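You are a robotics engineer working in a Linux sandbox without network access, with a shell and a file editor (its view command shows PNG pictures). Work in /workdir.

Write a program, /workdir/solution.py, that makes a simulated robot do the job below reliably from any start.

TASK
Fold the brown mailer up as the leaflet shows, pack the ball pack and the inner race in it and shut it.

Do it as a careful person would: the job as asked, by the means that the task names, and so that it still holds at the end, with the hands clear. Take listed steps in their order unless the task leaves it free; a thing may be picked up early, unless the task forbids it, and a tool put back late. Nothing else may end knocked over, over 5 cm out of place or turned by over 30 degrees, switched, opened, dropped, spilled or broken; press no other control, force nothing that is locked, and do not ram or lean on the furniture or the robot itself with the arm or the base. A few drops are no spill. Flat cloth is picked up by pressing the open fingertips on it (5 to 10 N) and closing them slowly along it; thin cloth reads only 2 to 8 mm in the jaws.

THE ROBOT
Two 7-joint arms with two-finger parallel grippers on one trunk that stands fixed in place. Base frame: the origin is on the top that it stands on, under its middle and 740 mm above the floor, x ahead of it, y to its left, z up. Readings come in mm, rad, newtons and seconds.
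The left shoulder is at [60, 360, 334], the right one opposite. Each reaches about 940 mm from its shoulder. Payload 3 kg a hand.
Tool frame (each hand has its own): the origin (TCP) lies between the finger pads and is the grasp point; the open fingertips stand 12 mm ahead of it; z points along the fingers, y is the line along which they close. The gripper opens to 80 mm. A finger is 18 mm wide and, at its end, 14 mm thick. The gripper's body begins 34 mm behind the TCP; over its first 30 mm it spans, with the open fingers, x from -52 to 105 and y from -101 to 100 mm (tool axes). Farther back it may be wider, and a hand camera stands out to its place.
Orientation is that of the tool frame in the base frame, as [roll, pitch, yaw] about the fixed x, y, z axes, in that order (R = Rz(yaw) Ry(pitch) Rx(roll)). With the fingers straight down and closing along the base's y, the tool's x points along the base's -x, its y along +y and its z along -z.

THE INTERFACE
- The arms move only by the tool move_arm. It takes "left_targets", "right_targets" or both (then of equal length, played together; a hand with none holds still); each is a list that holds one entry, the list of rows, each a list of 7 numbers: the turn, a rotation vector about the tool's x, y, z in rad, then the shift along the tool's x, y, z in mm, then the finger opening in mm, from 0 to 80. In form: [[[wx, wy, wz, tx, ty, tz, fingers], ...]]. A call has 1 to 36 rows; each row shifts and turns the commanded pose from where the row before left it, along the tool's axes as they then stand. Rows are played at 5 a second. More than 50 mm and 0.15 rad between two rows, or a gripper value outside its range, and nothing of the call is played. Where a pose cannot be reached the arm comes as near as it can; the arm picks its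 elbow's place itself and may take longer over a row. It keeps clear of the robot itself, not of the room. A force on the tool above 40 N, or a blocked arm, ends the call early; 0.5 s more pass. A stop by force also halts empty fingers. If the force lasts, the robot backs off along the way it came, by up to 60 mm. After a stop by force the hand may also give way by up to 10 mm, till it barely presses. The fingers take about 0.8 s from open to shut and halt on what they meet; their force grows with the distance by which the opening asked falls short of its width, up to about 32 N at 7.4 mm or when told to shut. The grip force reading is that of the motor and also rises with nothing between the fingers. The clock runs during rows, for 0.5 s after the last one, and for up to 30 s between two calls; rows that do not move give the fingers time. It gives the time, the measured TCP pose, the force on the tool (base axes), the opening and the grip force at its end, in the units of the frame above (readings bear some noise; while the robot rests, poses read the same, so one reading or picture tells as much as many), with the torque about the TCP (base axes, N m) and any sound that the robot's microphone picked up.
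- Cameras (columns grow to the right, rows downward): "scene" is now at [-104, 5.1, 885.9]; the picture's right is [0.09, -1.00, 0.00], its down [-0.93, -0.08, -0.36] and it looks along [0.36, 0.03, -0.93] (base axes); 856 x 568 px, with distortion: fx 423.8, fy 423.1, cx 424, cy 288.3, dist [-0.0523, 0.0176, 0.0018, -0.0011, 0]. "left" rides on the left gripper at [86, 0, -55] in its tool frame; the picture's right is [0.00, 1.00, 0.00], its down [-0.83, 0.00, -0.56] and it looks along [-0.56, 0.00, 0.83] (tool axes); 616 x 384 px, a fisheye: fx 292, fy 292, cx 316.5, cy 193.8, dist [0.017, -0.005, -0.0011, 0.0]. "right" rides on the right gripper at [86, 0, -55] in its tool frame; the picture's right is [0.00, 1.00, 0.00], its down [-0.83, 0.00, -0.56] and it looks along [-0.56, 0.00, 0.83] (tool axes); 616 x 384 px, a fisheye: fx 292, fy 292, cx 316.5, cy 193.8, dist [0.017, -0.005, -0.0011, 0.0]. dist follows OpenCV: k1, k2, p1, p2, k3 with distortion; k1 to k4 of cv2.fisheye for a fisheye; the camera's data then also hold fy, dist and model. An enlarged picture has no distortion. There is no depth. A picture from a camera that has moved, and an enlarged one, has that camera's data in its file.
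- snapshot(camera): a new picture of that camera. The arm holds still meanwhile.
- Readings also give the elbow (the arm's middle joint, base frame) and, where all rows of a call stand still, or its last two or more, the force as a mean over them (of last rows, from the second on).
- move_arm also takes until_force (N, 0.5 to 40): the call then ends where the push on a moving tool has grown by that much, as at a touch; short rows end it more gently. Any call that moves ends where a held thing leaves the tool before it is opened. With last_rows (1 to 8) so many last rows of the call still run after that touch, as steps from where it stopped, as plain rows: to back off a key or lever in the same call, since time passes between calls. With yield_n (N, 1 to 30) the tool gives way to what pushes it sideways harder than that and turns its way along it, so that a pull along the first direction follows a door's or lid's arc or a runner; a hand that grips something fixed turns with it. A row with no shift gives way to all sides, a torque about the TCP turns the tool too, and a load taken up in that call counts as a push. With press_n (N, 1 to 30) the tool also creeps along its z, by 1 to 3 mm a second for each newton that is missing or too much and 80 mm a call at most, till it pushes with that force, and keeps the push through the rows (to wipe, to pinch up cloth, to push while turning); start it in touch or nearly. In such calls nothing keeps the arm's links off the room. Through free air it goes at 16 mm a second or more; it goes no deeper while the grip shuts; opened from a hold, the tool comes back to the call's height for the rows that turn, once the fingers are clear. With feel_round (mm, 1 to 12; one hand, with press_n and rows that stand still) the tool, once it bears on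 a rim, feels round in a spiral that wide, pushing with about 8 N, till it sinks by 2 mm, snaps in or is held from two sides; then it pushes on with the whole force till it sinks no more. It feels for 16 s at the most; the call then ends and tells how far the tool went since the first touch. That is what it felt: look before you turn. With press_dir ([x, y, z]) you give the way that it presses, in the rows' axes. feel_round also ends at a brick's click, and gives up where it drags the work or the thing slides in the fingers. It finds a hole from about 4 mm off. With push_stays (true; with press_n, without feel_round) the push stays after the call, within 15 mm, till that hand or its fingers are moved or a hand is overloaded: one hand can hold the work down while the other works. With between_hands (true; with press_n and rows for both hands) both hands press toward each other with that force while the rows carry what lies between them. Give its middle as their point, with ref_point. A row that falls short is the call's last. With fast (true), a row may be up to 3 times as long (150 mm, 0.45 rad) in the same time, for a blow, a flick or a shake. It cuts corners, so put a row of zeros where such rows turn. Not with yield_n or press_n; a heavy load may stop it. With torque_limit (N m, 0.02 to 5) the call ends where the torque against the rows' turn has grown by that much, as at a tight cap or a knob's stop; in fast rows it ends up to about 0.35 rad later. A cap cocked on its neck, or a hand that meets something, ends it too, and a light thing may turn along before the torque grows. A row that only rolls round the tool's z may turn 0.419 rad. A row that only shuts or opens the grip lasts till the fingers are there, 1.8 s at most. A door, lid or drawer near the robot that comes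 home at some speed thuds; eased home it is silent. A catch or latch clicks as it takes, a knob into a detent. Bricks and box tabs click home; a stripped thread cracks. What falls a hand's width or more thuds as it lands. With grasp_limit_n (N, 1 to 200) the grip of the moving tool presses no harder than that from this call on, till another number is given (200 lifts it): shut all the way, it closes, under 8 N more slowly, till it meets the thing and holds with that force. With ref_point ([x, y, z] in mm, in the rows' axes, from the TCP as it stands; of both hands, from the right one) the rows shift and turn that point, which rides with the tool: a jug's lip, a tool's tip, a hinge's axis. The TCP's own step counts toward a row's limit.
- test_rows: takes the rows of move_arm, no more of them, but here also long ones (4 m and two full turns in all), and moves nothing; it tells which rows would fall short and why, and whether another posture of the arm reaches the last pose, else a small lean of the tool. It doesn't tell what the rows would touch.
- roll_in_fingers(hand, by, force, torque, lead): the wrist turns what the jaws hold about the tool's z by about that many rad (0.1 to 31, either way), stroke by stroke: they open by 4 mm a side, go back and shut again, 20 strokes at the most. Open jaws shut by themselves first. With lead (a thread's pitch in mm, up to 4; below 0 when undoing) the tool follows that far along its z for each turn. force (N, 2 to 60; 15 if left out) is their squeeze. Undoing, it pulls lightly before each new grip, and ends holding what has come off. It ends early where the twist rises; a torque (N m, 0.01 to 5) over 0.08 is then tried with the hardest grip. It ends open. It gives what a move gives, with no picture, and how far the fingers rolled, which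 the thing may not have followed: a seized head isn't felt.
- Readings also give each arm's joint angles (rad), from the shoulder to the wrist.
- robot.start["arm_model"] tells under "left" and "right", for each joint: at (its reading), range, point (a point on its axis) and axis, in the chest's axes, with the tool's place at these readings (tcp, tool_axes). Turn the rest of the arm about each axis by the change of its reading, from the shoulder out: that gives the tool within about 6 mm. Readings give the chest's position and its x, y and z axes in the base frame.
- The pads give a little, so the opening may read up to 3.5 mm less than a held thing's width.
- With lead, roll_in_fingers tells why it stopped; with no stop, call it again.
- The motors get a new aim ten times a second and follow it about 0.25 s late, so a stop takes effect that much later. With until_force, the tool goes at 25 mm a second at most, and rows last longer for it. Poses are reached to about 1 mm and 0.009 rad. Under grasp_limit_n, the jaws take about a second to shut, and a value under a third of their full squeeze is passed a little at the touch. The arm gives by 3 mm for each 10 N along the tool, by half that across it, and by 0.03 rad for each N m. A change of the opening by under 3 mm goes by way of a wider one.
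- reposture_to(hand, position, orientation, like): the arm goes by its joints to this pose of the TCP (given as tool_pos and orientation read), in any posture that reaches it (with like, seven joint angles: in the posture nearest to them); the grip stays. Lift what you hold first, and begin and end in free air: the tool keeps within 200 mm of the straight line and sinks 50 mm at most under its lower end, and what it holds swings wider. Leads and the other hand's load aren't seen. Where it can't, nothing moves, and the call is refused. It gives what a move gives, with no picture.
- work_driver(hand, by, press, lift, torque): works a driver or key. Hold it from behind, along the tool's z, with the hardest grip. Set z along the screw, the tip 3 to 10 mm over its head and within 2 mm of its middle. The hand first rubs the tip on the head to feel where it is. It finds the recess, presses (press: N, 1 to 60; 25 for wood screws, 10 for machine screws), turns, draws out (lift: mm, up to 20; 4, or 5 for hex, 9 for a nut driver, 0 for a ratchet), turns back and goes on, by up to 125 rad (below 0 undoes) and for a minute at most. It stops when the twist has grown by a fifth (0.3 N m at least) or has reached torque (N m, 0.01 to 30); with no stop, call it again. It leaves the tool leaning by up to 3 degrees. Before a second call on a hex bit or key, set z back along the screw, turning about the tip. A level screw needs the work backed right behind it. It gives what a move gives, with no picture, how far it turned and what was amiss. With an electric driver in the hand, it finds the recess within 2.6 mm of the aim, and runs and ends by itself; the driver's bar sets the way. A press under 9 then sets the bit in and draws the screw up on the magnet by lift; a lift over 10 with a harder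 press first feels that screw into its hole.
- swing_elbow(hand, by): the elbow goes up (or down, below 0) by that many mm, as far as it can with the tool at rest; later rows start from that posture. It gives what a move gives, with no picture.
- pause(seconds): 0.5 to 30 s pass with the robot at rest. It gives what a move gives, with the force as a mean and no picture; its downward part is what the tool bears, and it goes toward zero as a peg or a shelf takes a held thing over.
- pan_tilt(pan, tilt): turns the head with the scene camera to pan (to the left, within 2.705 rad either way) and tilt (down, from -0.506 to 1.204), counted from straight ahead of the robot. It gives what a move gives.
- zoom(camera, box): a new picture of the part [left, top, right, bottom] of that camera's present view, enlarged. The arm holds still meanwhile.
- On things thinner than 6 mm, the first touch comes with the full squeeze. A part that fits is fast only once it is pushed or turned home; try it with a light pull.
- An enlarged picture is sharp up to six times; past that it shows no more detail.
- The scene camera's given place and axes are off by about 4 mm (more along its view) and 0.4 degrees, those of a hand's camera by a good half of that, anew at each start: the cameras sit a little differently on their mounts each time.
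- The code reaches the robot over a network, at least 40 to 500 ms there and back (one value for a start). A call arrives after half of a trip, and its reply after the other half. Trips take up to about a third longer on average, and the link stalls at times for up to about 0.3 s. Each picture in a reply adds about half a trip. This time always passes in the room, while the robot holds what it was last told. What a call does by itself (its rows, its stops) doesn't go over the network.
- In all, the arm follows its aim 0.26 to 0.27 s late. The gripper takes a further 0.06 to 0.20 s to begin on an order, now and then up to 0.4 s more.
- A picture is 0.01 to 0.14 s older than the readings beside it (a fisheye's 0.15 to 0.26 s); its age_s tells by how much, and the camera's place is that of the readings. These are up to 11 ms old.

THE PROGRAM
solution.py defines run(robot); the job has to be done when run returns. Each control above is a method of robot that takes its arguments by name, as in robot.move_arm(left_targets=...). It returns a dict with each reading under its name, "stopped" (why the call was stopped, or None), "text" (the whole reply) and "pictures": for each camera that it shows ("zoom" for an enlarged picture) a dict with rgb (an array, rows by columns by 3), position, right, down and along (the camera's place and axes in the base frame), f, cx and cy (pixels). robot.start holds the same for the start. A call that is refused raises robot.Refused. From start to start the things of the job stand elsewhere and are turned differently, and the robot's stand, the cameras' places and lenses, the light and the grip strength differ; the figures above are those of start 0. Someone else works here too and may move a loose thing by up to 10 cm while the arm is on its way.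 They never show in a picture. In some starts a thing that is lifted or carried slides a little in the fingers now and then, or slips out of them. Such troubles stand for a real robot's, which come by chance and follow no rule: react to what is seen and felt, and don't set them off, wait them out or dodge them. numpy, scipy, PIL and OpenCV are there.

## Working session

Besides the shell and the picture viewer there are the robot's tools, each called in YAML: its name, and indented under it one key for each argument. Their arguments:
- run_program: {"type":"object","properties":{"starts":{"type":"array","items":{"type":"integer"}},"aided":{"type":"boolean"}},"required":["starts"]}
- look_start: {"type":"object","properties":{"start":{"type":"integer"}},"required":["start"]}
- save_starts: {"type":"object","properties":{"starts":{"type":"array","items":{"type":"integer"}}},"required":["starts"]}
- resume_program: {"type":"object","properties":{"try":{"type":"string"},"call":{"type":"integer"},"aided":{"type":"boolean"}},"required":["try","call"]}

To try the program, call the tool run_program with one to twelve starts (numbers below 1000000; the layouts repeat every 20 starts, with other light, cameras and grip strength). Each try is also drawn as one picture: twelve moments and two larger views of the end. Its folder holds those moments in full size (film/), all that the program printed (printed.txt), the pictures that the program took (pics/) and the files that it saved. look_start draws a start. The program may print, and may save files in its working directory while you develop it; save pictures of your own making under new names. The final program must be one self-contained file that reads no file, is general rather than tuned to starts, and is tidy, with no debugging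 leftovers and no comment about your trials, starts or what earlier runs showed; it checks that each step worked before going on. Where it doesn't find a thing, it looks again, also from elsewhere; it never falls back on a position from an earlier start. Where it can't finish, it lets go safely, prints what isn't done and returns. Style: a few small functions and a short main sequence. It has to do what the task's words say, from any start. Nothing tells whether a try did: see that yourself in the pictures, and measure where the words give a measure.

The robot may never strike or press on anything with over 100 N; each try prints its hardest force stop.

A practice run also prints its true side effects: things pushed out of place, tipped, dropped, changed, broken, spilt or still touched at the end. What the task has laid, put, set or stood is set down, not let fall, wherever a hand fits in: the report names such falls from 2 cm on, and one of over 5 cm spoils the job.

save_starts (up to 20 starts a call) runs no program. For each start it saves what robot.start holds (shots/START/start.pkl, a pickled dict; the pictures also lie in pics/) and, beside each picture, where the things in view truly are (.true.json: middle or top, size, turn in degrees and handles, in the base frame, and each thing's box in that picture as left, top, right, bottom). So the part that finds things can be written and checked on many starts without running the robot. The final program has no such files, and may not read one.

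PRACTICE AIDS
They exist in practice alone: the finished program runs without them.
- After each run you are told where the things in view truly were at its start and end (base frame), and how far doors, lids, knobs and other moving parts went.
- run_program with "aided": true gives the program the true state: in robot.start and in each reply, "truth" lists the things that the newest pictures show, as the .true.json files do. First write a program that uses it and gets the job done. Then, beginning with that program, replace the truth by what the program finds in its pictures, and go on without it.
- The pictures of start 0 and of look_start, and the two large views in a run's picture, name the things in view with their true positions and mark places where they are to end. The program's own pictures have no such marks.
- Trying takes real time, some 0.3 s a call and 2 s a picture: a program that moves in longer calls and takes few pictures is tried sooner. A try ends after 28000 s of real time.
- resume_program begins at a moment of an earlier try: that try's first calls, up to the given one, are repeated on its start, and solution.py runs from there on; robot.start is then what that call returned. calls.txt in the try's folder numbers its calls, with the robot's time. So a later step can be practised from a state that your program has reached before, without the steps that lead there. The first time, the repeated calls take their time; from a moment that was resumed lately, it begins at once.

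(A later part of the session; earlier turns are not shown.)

```bash
cd /workdir; ls; ls dev; wc -l dev/core.py dev/vision.py dev/eyes.py dev/job.py dev/main.py
```

```text
dev
pics
runs
shots
solution.py
start0
MUJOCO_LOG.TXT
__pycache__
core.py
core_v6.py
drive.py
eyes.py
fitik.py
full.py
g1.py
g10.py
g11.py
g12.py
g13.py
g14.py
g15.py
g16.py
g17.py
g18.py
g2.py
g3.py
g4.py
g5.py
g6.py
g7.py
g8.py
g9.py
ghost.py
hand.pkl
job.py
job_v1.py
job_v2.py
job_v3.py
job_v4.py
job_v5.py
job_v6.py
kin.py
lg.sh
lib.py
log.txt
looks.py
main.py
mont.py
ortho.py
post.py
r1.py
stages.py
starts.py
t1.py
t2.py
t3.py
t4.py
t5.py
t6.py
t7.py
t8.py
twin.py
v1.py
v2.py
v3.py
v4.py
v5.py
v6.py
v7.py
vision.py
vision_v1.py
vision_v2.py
  257 dev/core.py
  222 dev/vision.py
   76 dev/eyes.py
  370 dev/job.py
  156 dev/main.py
 1081 total
```

```bash
cd /workdir/dev; cat core.py
```

```text
import re
from contextlib import suppress
from functools import partial

import numpy as np
import cv2
from scipy.ndimage import map_coordinates
from scipy.optimize import least_squares
from scipy.spatial.transform import Rotation

X, Y, Z = np.eye(3)
LEFT, RIGHT = 1, -1
NAME = {LEFT: "left", RIGHT: "right"}
DOWN = np.diag([-1.0, 1.0, -1.0])
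FOOT = np.array([60.0, 360.0, 0.0])  # of the left arm
CELL = 538  # from the middle to the cell's side walls
STIFFNESS = 3.1  # N for each mm that a hand is pressed down


class Failed(Exception):
    """A step did not do what it should."""


def vec(*v):
    return np.array(v, float)


def rot(axis, degrees):
    return Rotation.from_rotvec(np.radians(degrees) * axis).as_matrix()


def lean(azimuth, pitch):
    """Fingers down, the wrist leaning by pitch toward azimuth, the camera on the other side."""
    return rot(Z, azimuth) @ rot(Y, pitch) @ DOWN


def between(a, b, step, turn):
    """Poses on the straight way from pose a to pose b, without a."""
    w = Rotation.from_matrix(a[1].T @ b[1]).as_rotvec()
    n = int(max(1, np.ceil(np.linalg.norm(b[0] - a[0]) / step), np.ceil(np.linalg.norm(w) / turn)))
    return [(a[0] + (b[0] - a[0]) * k / n, a[1] @ Rotation.from_rotvec(w * k / n).as_matrix())
            for k in range(1, n + 1)]


def padded(lists):
    """The lists, made equally long by repeating their last entries."""
    count = max(map(len, lists.values()))
    return {key: entries + entries[-1:] * (count - len(entries)) for key, entries in lists.items()}


class Place:
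    """A level frame on the table."""

    def __init__(self, x, y, heading):
        self.at, self.heading, self.axes = vec(x, y, 0), (heading + 180) % 360 - 180, rot(Z, heading)

    def point(self, *p):
        return self.at + self.axes @ np.ravel(p)

    def local(self, p):
        return (p - self.at) @ self.axes

    def pose(self, p, axes):
        return self.point(p), self.axes @ axes

    def turned(self, degrees):
        return Place(*self.at[:2], self.heading + degrees)


class Chain:
    """The links of one arm, worked out for many postures at once."""

    def __init__(self, start, hand):
        model, chest = start["arm_model"][NAME[hand]], np.array(start["chest position"])
        self.hand, self.at, self.axis = hand, np.array(model["at"]), np.array(model["axis"])
        self.point, self.tcp = model["point"] + chest, model["tcp"] + chest
        self.tool, (self.low, self.high) = np.array(model["tool_axes"]).T, np.array(model["range"]).T

    def place(self, q):
        turn, shift, points, axes = np.tile(np.eye(3), (len(q), 1, 1)), 0, [], []
        for j in range(7):
            points.append(turn @ self.point[j] + shift)
            axes.append(turn @ self.axis[j])
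            turn = turn @ Rotation.from_rotvec(np.outer(q[:, j] - self.at[j], self.axis[j])).as_matrix()
            shift = points[-1] - turn @ self.point[j]
        return np.stack(points, 1), np.stack(axes, 1), turn @ self.tcp + shift, turn @ self.tool

    def follow(self, q, pose, steps):
        """Goes to a pose with the least turning of the joints, as the arm itself does."""
        for _ in range(steps):
            points, axes, p, tool = self.place(q)
            miss = np.hstack([(pose[0] - p) / 300, Rotation.from_matrix(pose[1] @ tool.transpose(0, 2, 1)).as_rotvec()])
            jacobian = np.concatenate([np.cross(axes, p[:, None] - points) / 300, axes], 2)
            change = jacobian @ np.linalg.solve(jacobian.transpose(0, 2, 1) @ jacobian + 1e-4 * np.eye(6), miss[..., None])
            q = q + change[..., 0] / np.maximum(1, abs(change).max(1) / 0.4)
        return q, np.linalg.norm(miss, axis=1)

    def balls(self, q):
        """Middles and radii of balls that fill the arm, from the upper arm to the hand."""
        points, axes, p, tool = self.place(q)
        elbow, wrist, flange, along = points[:, 3], points[:, 4], points[:, 6], tool[..., 2]
        fore = axes[:, 4] * np.sign(((wrist - elbow) * axes[:, 4]).sum(1, keepdims=True))
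        bulge, over = 70 * axes[:, 5], flange - 135 * along
        balls = [((points[:, 1] + points[:, 2]) / 2, 62), (points[:, 2], 60), (elbow + 62 * axes[:, 3], 56), (elbow - 62 * axes[:, 3], 56),
                 (wrist - 290 * fore, 58), (wrist - 170 * fore + 0.8 * bulge, 48), (wrist + bulge, 52), (wrist - bulge / 6, 52),
                 ((wrist + over) / 2 - bulge / 5, 46), (over, 48), (flange - 85 * along, 46), (flange - 30 * along, 46)]
        balls += [(p + tool @ ball[:3], ball[3]) for ball in ([0, 75, -62, 28], [0, -75, -62, 28], [0, 0, -55, 36], [94, 0, -66, 24])]
        return np.stack([ball[0] for ball in balls], 1), vec(*[ball[1] for ball in balls])

    def gaps(self, q, others):
        """Clearances in mm to all that the arm has to keep off. others: the other arm's balls and the x of the table's edge."""
        (middles, radii), (other_middles, other_radii, edge) = self.balls(q), others
        x, y, z = np.moveaxis(middles, 2, 0)
        foot = np.hypot(np.hypot(x - FOOT[0], abs(y) - FOOT[1]), np.maximum(z - 334, 0))
        return {"cell": CELL - abs(y) - radii,
                "post": np.hypot(x - 425, y + CELL) - 35 - radii,
                "mast": np.hypot(x, y) - 45 - radii,
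                "leaflet": np.maximum(x + 96, z - 400) - radii,
                "table": (np.maximum(z, x - edge - 12) - radii)[:, :12] + 10,
                "foot": (foot - radii - vec(*[80] * 12, 112, 112, 112, 80))[:, 4:],
                "elbow": y[:, 2:4] * self.hand - np.minimum(110, y[:, 14:15] * self.hand + 220),
                "twist": 150 * (1.7 - abs(q[:, 2:3])),
                "stops": 150 * np.minimum(q - self.low, self.high - q),
                "arm": (np.linalg.norm(middles[:, :, None] - other_middles, axis=3) - radii[:, None] - other_radii).min(2)}

    def room(self, q, others):
        return np.stack([gap.min(1) for gap in self.gaps(q, others).values()])

    def best_posture(self, now, poses, others, count):
        """The posture at the first pose that leaves most room on the way there and through the other poses, and that room."""
        seeds = np.random.default_rng(0).uniform([-1.3, 0, -1.3, 1.8, -1.4, 0.3, -3.4], [1.6, 0.8, 1.6, 2.8, 1.4, 1.8, 1.9], (count, 7))
        first, miss = self.follow(np.vstack([now, seeds]), poses[0], 25)
        first = first[miss < 0.003]
        if not len(first):
            return None, -np.inf
        rooms, start = [], self.place(now[None])[2]
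        for share in np.linspace(0.15, 1, 7):
            q = now + share * (first - now)
            astray = np.linalg.norm(self.place(q)[2] - start - share * (poses[0][0] - start), axis=1)
            rooms.append([*self.room(q, others) + max(0.4 - share, 0) * 60, 110 - astray])
        q = first
        for a, b in zip(poses, poses[1:]):
            for pose in between(a, b, 40, 0.2):
                q, miss = self.follow(q, pose, 3)
                rooms.append([*self.room(q, others), 45 - 3000 * np.maximum(miss - 0.003, 0)])
        room = 45 - np.linalg.norm(np.maximum(45 - np.min(rooms, 0), 0), 4, axis=0)
        best = np.argmax(room - 2 * np.linalg.norm(first - now, axis=1) - 3 * abs(first[:, 2]))
        return first[best], room[best]


class Arms:
    """Keeps the commanded poses and plays ways through (position, axes[, opening]) stops."""

    def __init__(self, robot):
        self.robot, self.reading = robot, robot.start
        self.chain = {h: Chain(robot.start, h) for h in NAME}
        self.aim = {h: self.pose(h) for h in NAME}
        self.opening = {h: float(np.clip(self.read(h, "finger_gap"), 0, 80)) for h in NAME}
        self.holding, self.clicks, self.edge = set(), 0, 450

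    def read(self, hand, what):
        return np.array(self.reading[f"{NAME[hand]}_{what}"], float)

    def pose(self, hand):
        return self.read(hand, "tool_pos"), Rotation.from_euler("xyz", self.read(hand, "orientation")).as_matrix()

    def track(self, hand, stops, step, turn):
        """One (position, axes, opening) for each row."""
        track = [(*self.aim[hand], self.opening[hand])]
        for stop in stops:
            way, gap = between(track[-1], stop, step, turn), track[-1][2]
            gaps = np.linspace(gap, stop[2] if len(stop) > 2 else gap, len(way) + 1)[1:]
            track += [(*pose, gap) for pose, gap in zip(way, gaps)]
        return track[1:]

    def rows(self, hand, track):
        steps = zip([self.aim[hand], *track], track)
        return [[[*Rotation.from_matrix(a[1].T @ b[1]).as_rotvec().tolist(), *((b[0] - a[0]) @ a[1]).tolist(), float(b[2])] for a, b in steps]]

    def reaches(self, hand, poses):
        rows = self.rows(hand, [(*pose, 80) for pose in poses])
        return "every row is in reach" in self.robot.test_rows(**{f"{NAME[hand]}_targets": rows})["text"]

    def send(self, tracks, options):
        """Plays rows and returns why they were stopped, if they were."""
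        self.reading = self.robot.move_arm(**{f"{NAME[h]}_targets": self.rows(h, t) for h, t in tracks.items()}, **options)
        self.clicks += self.reading["text"].count("click")
        stopped = self.reading["stopped"] or ("out of reach" if "out of reach" in self.reading["text"] else "")
        for h, t in tracks.items():
            self.aim[h], self.opening[h] = t[-1][:2], t[-1][2]
        self.aim.update({h: self.pose(h) for h in NAME if stopped or h not in tracks})
        if any(self.read(h, "finger_gap") < 1 for h in self.holding):
            raise Failed("what a hand held has slipped out")
        return stopped

    def resumed(self, tracks, row):
        """The tracks from a row on, with a gentle way there from where the hands have stopped."""
        ways = {h: between(self.aim[h], t[row], 1.5, 0.03) for h, t in tracks.items()}
        return {h: [(*pose, tracks[h][row][2]) for pose in way] + tracks[h][row:] for h, way in padded(ways).items()}

    def go(self, hand, *stops, step=40, turn=0.13, jolts=2, **options):
        """Moves a hand while the other keeps its hold, going on after a short jolt. Returns whether a touch that was asked for ended it."""
        tracks = {h: [(*self.aim[h], self.opening[h])] for h in self.holding}
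        tracks = padded({**tracks, hand: self.track(hand, stops, step, turn)})
        while tracks[hand]:
            stopped = self.send({h: t[:36] for h, t in tracks.items()}, options)
            row = re.search(r"row (\d+).*(passed its limit|left the tool)", stopped)
            if "as much as was asked" in stopped:
                return True
            if not stopped:
                tracks = {h: t[36:] for h, t in tracks.items()}
            elif not row or jolts < 0.1:
                raise Failed(stopped)
            elif "limit" in row[2]:
                tracks, jolts = self.resumed(tracks, max(int(row[1]) - 2, 0)), jolts - 1
            else:
                tracks, jolts = self.resumed(tracks, min(int(row[1]), len(tracks[hand]) - 1)), jolts - 0.2
        return False

    def shifted(self, hand, *by):
        return self.aim[hand][0] + np.ravel(by), self.aim[hand][1]

    def fingers(self, hand, opening, **options):
        self.go(hand, *[(*self.aim[hand], opening)] * 4, **options)
        return float(self.read(hand, "finger_gap"))

    def touch_down(self, hand, depth, force=2.5):
        if not self.go(hand, self.shifted(hand, 0, 0, -depth), step=0.7, until_force=force):
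            raise Failed("nothing under the fingers")

    def press(self, hand, force):
        """Bears down on what the hand touches, and keeps that up while the other hand works."""
        self.go(hand, self.shifted(hand, 0, 0, -force / STIFFNESS), step=0.7)
        self.holding.add(hand)

    def plan(self, hand, poses, count=160):
        others = *self.chain[-hand].balls(self.read(-hand, "joint angles")[None]), self.edge
        return self.chain[hand].best_posture(self.read(hand, "joint angles"), poses, others, count)

    def prepare(self, hand, pose, *later):
        """Goes to a pose through free air, in a posture that suits the later ones."""
        like, _ = self.plan(hand, [pose, *later])
        if like is None:
            raise Failed("a pose is out of reach")
        self.reading = self.robot.reposture_to(hand=NAME[hand], position=pose[0].tolist(), like=like.tolist(),
                                               orientation=Rotation.from_matrix(pose[1]).as_euler("xyz").tolist())
        self.aim.update({h: self.pose(h) for h in NAME if h not in self.holding})

    def rest(self, *hands):
        for hand in hands:
            self.prepare(hand, (vec(540, 290 * hand, 330), DOWN))


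def fingertip(axes, toward, opening=0):
    """From the TCP to the fingers' corner that stands out most in a direction."""
    side = np.tanh(6 * (toward @ axes))
    return axes @ vec(8 * side[0], (13 + opening / 2) * side[1], 11.5)
```

```bash
cd /workdir/dev; cat vision.py eyes.py
```

```text
from core import *


def project(picture, points):
    """Where points of the base frame lie in a picture."""
    x, y, z = np.moveaxis((points - vec(*picture["position"])) @ np.transpose([picture[a] for a in ("right", "down", "along")]), -1, 0)
    k = picture.get("dist", np.zeros(5))
    if picture.get("model") == "fisheye":
        r = np.hypot(x, y) + 1e-9
        t = np.arctan2(r, z)
        u, v = np.stack([x, y]) * t / r * np.polyval([*k[::-1], 1], t * t)
    else:
        x, y = x / z, y / z
        r2 = x * x + y * y
        gain = 1 + k[0] * r2 + k[1] * r2 ** 2
        u, v = x * gain + 2 * k[2] * x * y + k[3] * (r2 + 2 * x * x), y * gain + k[2] * (r2 + 2 * y * y) + 2 * k[3] * x * y
    return np.stack([u * picture["f"] + picture["cx"], v * picture.get("fy", picture["f"]) + picture["cy"]], -1)


def grid(xs, ys, z=0):
    return np.stack(np.meshgrid(xs, ys, [z], indexing="ij"), -1)[:, :, 0]


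def top_view(picture, image, points):
    """What an image of the picture shows at a grid of points."""
    return cv2.remap(np.float32(image), np.float32(project(picture, points)), None, cv2.INTER_LINEAR)


def mirrored(half):
    return half + [(x, -y) for x, y in half[::-1]]


def slab(outline, *heights):
    """Points round the rim of a flat solid."""
    sides = zip(outline, np.roll(outline, -1, 0))
    rim = np.vstack([np.linspace(a, b, 1 + int(np.linalg.norm(b - a) / 9), endpoint=False) for a, b in sides])
    return np.array([(*p, z) for z in heights for p in rim])


def card_panels():
    """name: (parent, the way it juts out, its crease's distance that way, outline). x points from the front wall to the lid."""
    panels = {"base": (None, X, 0, mirrored([(-56.5, 93), (56.5, 93)])),
              "front": ("base", -X, 56.5, mirrored([(-56.5, 90), (-122.5, 90)])),
              "back": ("base", X, 56.5, mirrored([(56.5, 90), (121.5, 90)])),
              "lid": ("back", X, 121.5, mirrored([(121.5, 82.5), (232, 82.5)])),
              "tuck": ("lid", X, 232, mirrored([(232, 77.5), (271, 77.5), (281, 74.5), (288, 68), (291, 58)]))}
    ear = [(60, 89.5), (60, 143), (104, 143), (119, 118), (120, 89.5)]
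    sides = {"front ear": ("front", 89.5, [(-x, y) for x, y in ear]), "back ear": ("back", 89.5, ear),
             "outer": ("base", 93, [(-58.5, 93), (-58.5, 158), (58.5, 158), (58.5, 93)]),
             "top": ("outer", 158, [(-56, 158), (-56, 165), (56, 165), (56, 158)]),
             "inner": ("top", 165, [(-54, 165), (-51.5, 230), (51.5, 230), (54, 165)]),
             "wing": ("lid", 82.5, [(125, 82.5), (127, 97), (135, 111), (150, 126), (171, 138), (206, 138), (227, 82.5)])}
    for side in NAME:
        for name, (parent, crease, outline) in sides.items():
            panels[name, side] = (parent if parent in panels else (parent, side), side * Y, crease, [(x, side * y) for x, y in outline])
    return {name: (*panel[:3], slab(panel[3], -1.5, 1.5)) for name, panel in panels.items()}


PANELS = card_panels()
SPRINGY = {"front": 10, "back": 15, "lid": 6, "tuck": 15, ("wing", LEFT): 15, ("wing", RIGHT): 15}


def card_solids(box, folds):
    """The corners of each panel, in the base frame; folds gives the creases' angles."""
    frames, solids = {None: (box.at + 1.5 * Z, box.axes)}, []
    for name, (parent, way, crease, outline) in PANELS.items():
        origin, axes = frames[parent]
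        turn = axes @ rot(np.cross(way, Z), folds[name]) if folds.get(name) else axes
        frames[name] = origin + (axes - turn) @ way * crease, turn
        solids.append(frames[name][0] + outline @ turn.T)
    return solids


def balanced(picture):
    """The picture's colours, with the grey table as 1, 1, 1."""
    table = top_view(picture, picture["rgb"], grid(range(60, 380, 8), range(-480, 480, 8))).reshape(-1, 3)
    table = table[table.min(1) > 8]
    table = table[table.sum(1) < np.percentile(table.sum(1), 45)]
    return cv2.GaussianBlur(picture["rgb"].astype(np.float32), (0, 0), 0.7) / np.median(table, 0)


def warmth(picture):
    red, _, blue = np.moveaxis(balanced(picture), 2, 0)
    return (red - blue) / (red + blue + 0.2)


def brown(picture):
    """1 where the picture is brown, -1 where it is not."""
    return np.clip((warmth(picture) - 0.13) / 0.06, -1, 1)


def silhouette(picture, solids):
    shape = np.zeros(picture["rgb"].shape[:2], np.uint8)
    for solid in solids:
        cv2.fillConvexPoly(shape, cv2.convexHull(np.round(16 * project(picture, solid)).astype(np.int32)), 255, cv2.LINE_AA, 4)
    return shape


def distances(marks):
    """How many pixels each point lies outside the part where the marks are over zero."""
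    fine = np.uint8(cv2.resize(np.float32(marks), None, fx=3, fy=3) > 0)
    outside, inside = (cv2.distanceTransform(part, cv2.DIST_L2, 5) for part in (1 - fine, fine))
    return cv2.resize(outside - inside, marks.shape[::-1], interpolation=cv2.INTER_AREA) / 3


def sample(image, pixels, beyond=50):
    return map_coordinates(image, pixels.T[::-1], float, order=1, cval=beyond)


def match_rims(marks, views, spreads):
    """The changes v, of about the given spreads, that lay the rims of views(v), pairs of picture and solids, on the rims of the marks."""
    fields, count = [distances(part) for part in marks], len(spreads)
    spreads = np.hstack([spreads, [0.7] * len(marks)])

    def misses(v):
        parts = zip(fields, views(v[:count]), rims, v[count:])
        return np.hstack([sample(field, project(picture, np.vstack(solids)[rim])) + blur for field, (picture, solids), rim, blur in parts])

    v = 0 * spreads
    for width in 16, 6, 2, 1.2:
        rims = [sample(cv2.blur(silhouette(picture, solids), (5, 5)), project(picture, np.vstack(solids)), 255) < 200 for picture, solids in views(v[:count])]
        v = least_squares(lambda v: np.hstack([width * np.tanh(misses(v) / width), v / spreads]), v, x_scale=spreads, ftol=1e-3, max_nfev=12).x
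    return v[:count], np.mean(abs(misses(v)) < 2)


def moved(place, v):
    return Place(*place.at[:2] + v[:2], place.heading + v[2])


def remounted(picture, v):
    """The picture with its camera shifted (mm) and turned (degrees) along its own axes."""
    axes = np.transpose([picture[a] for a in ("right", "down", "along")])
    right, down, along = (axes @ rot(v[3:], 1)).T
    return {**picture, "position": picture["position"] + axes @ v[:3], "right": right, "down": down, "along": along}


def square(place, span, cell, z=0):
    return place.at + grid(*[np.arange(-span, span + 1, cell)] * 2, z)


def search(picture, marks, solids_at, near, turns, span, cell):
    """The place on the table, within span of near, where a thing covers the marks best."""
    points = square(near, span, cell)
    seen, found = top_view(picture, marks, points), []
    for turn in turns:
        shape = top_view(picture, silhouette(picture, solids_at(near.turned(turn))) / 255, points)
        _, score, _, spot = cv2.minMaxLoc(cv2.filter2D(seen, -1, shape, borderType=cv2.BORDER_CONSTANT))
        found.append((score * (1 - abs(turn) / 2000), *points[spot[::-1]][:2], near.heading + turn))
    return Place(*max(found)[1:])


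def find_card(picture, folds, box):
    """How many brown pixels the card covers, the share of its rim that agrees, its place and its folds, with the springy ones measured."""
    def state(v):
        return moved(box, v), {**folds, **{name: folds[name] + by for name, by in zip(free, v[3:])}}

    marks, free = brown(picture), [name for name in SPRINGY if name in folds]
    for turns in range(-180, 180, 12), range(-15, 16, 3):
        box = search(picture, marks, lambda place: card_solids(place, folds), box, turns, 390, 6)
    v, share = match_rims([marks], lambda v: [(picture, card_solids(*state(v)))], [30, 30, 15] + [SPRINGY[name] for name in free])
    return np.sum(marks * silhouette(picture, card_solids(*state(v)))) / 255, share, *state(v)


def calibrate(scene, hand_pictures, box):
    """How the scene camera and the hand's camera sit on their mounts, from pictures of the flat blank."""
    def views(v):
        solids = card_solids(moved(box, v), {})
        return [(remounted(scene, v[3:9]), solids)] + [(remounted(picture, v[9:]), solids) for picture in hand_pictures]

    v, _ = match_rims([brown(picture) for picture in (scene, *hand_pictures)], views, [30, 30, 15] + 2 * [3, 3, 4, 0.3, 0.3, 0.3])
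    return v[3:9], v[9:]


def find_edge(pictures):
    """The x of the table's front edge, where the brightness steps along a straight line."""
    points, steps = grid(np.arange(330, 480), np.arange(-400, 400, 3)), 0
    for picture in pictures:
        light = top_view(picture, np.log(balanced(picture).mean(2) + 0.1), points)
        clear = cv2.erode(np.uint8(top_view(picture, brown(picture), points) < 0), np.ones((5, 5)))
        steps += (np.clip(np.gradient(light, axis=0), -0.08, 0.08) * clear).sum(1)
    return points[np.argmax(np.convolve(steps, np.ones(3), "same")), 0, 0]


def open_table(points):
    """Which points lie on the table, clear of the mast and of the arms' feet."""
    x, y, _ = np.moveaxis(points, -1, 0)
    return (x > -30) & (x < 450) & (abs(y) < 515) & (np.hypot(x, y) > 90) & (np.hypot(x - 45, abs(y) - 360) > 125)


def find_race(picture, near, span):
    """How clearly a dark hole in a grey ring shows within span of near, and its place."""
    points = square(near, span, 1.5, 20)
    light = top_view(picture, np.log(balanced(picture).mean(2) + 0.1), points)
    tinted = top_view(picture, abs(warmth(picture)) > 0.15, points)
    x, y = np.mgrid[-21:22:1.5, -21:22:1.5]
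    radius, sector = np.hypot(x, y), np.floor(np.arctan2(y, x) / np.pi * 4) % 8

    def mean(image, part):
        return cv2.filter2D(image, -1, part / part.sum())

    ring = np.min([mean(light - tinted, (abs(radius - 15) < 4) & (sector == k)) for k in range(8)], 0)
    hole = np.max([mean(light, (radius < 7.5) & (sector // 2 == k)) for k in range(4)], 0)
    _, score, _, spot = cv2.minMaxLoc((ring - hole) * open_table(points))
    return score, Place(*points[spot[::-1]][:2], 0)


def find_pack(picture, near, span):
    """How clearly the blue carton with its white label shows within span of near, and its place."""
    def solids(place):
        return [place.at + slab(mirrored([(-27, 19), (27, 19)]), 0, 19) @ place.axes.T]

    blue, points = np.clip((-warmth(picture) - 0.2) / 0.08, -1, 1), square(near, span, 3, 15)
    _, area, _, spot = cv2.minMaxLoc(cv2.blur(top_view(picture, blue > 0, points), (15, 15)) * open_table(points))
    pack = Place(*points[spot[::-1]][:2], 0)
    if area < 0.2:
        return 0, pack
    around = silhouette(picture, [square(pack, 48, 96, 15).reshape(-1, 3)]) > 0
    white = np.minimum(balanced(picture).min(2) - 1.7, -brown(picture))
    marks = np.where(around, np.clip(np.maximum(blue, white), -1, 1), -1)
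    pack = search(picture, marks, solids, pack, range(-90, 90, 15), 60, 2)
    v, share = match_rims([marks], lambda v: [(picture, solids(moved(pack, v)))], [10, 10, 15])
    return share, moved(pack, v)
from vision import *

RACE, PACK = "inner race", "ball pack"
FINDERS = {RACE: find_race, PACK: find_pack}
OUTLOOKS = [(LEFT, 350, 310, 340), (RIGHT, 350, -310, 340), (RIGHT, 280, -40, 430), (LEFT, 330, 170, 400), (RIGHT, 330, -170, 400)]


class Eyes:
    """Keeps what has been seen: how the cameras sit, the card's place and folds, and the items' places."""

    def __init__(self, arms):
        self.arms, self.robot, self.mounts, self.overview = arms, arms.robot, {}, None
        self.box, self.folds, self.seen, self.items = Place(250, 0, 180), {}, {}, {}

    def corrected(self, camera, picture):
        return remounted(picture, self.mounts.get(camera, np.zeros(6)))

    def scene(self):
        corners = project(self.overview, grid((40 if self.folds else -60, 700), (-330, 330)).reshape(-1, 3))
        corners = np.clip(corners, 0, self.overview["rgb"].shape[1::-1]).astype(int)
        reply = self.robot.zoom(camera="scene", box=[*corners.min(0).tolist(), *corners.max(0).tolist()])
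        return self.corrected("scene", reply["pictures"]["zoom"])

    def from_hand(self, hand):
        self.robot.pause(seconds=0.5)
        return self.corrected(NAME[hand], self.robot.snapshot(camera=NAME[hand])["pictures"][NAME[hand]])

    def from_above(self, hand, x, y, z, azimuth=0):
        axes = lean(azimuth, 36)
        self.arms.prepare(hand, (vec(x, y, z) - axes @ vec(86, 0, -55), axes))
        return self.from_hand(hand)

    def views(self, near):
        """The scene camera's picture, then pictures that the hands take, the nearest first."""
        yield self.scene()
        for hand, *where in sorted(OUTLOOKS, key=lambda outlook: np.hypot(*(outlook[1:3] - near.at[:2]))):
            picture = self.from_above(hand, *where)
            self.arms.rest(hand)
            yield picture

    def survey(self):
        """Finds the flat blank, and by it how the cameras sit; then the table's edge."""
        self.robot.pan_tilt(pan=0, tilt=1.15)
        self.overview, self.mounts = self.robot.snapshot(camera="scene")["pictures"]["scene"], {}
        blank, scene = self.card(), self.scene()
        closer = [self.from_above(RIGHT, *where) for where in ((320, -200, 340), (300, 70, 340), (320, 0, 360, 180))]
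        self.arms.rest(RIGHT)
        self.mounts["scene"], self.mounts["right"] = calibrate(scene, closer, blank)
        self.arms.edge = find_edge([self.corrected("scene", scene)] + [self.corrected("right", picture) for picture in closer])

    def card(self, *changes):
        """The card's place. Of the changes to its folds, the one that it shows is kept."""
        choices = [{**self.folds, **change} for change in changes or [{}]]
        for picture in self.views(self.box):
            fits = [(*find_card(picture, folds, self.box), folds) for folds in choices]
            _, share, *state = max(fits, key=lambda fit: fit[0])
            if share > 0.65:
                self.box, self.seen, self.folds = state
                return self.box
        raise Failed("the mailer is not to be seen")

    def item(self, name):
        middle = Place(200, 0, 0)
        for picture in self.views(self.items.get(name, middle)):
            score, place = FINDERS[name](picture, middle, 540)
            if score > 0.75:
                self.items[name] = place
                return place
        raise Failed(f"the {name} is not to be seen")

    def item_below(self, hand, name):
        """The item's place as the hand over it sees it, or else as it was last seen."""
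        score, place = FINDERS[name](self.from_hand(hand), self.items[name], 140)
        if score > 0.75:
            self.items[name] = place
        return self.items[name]
```

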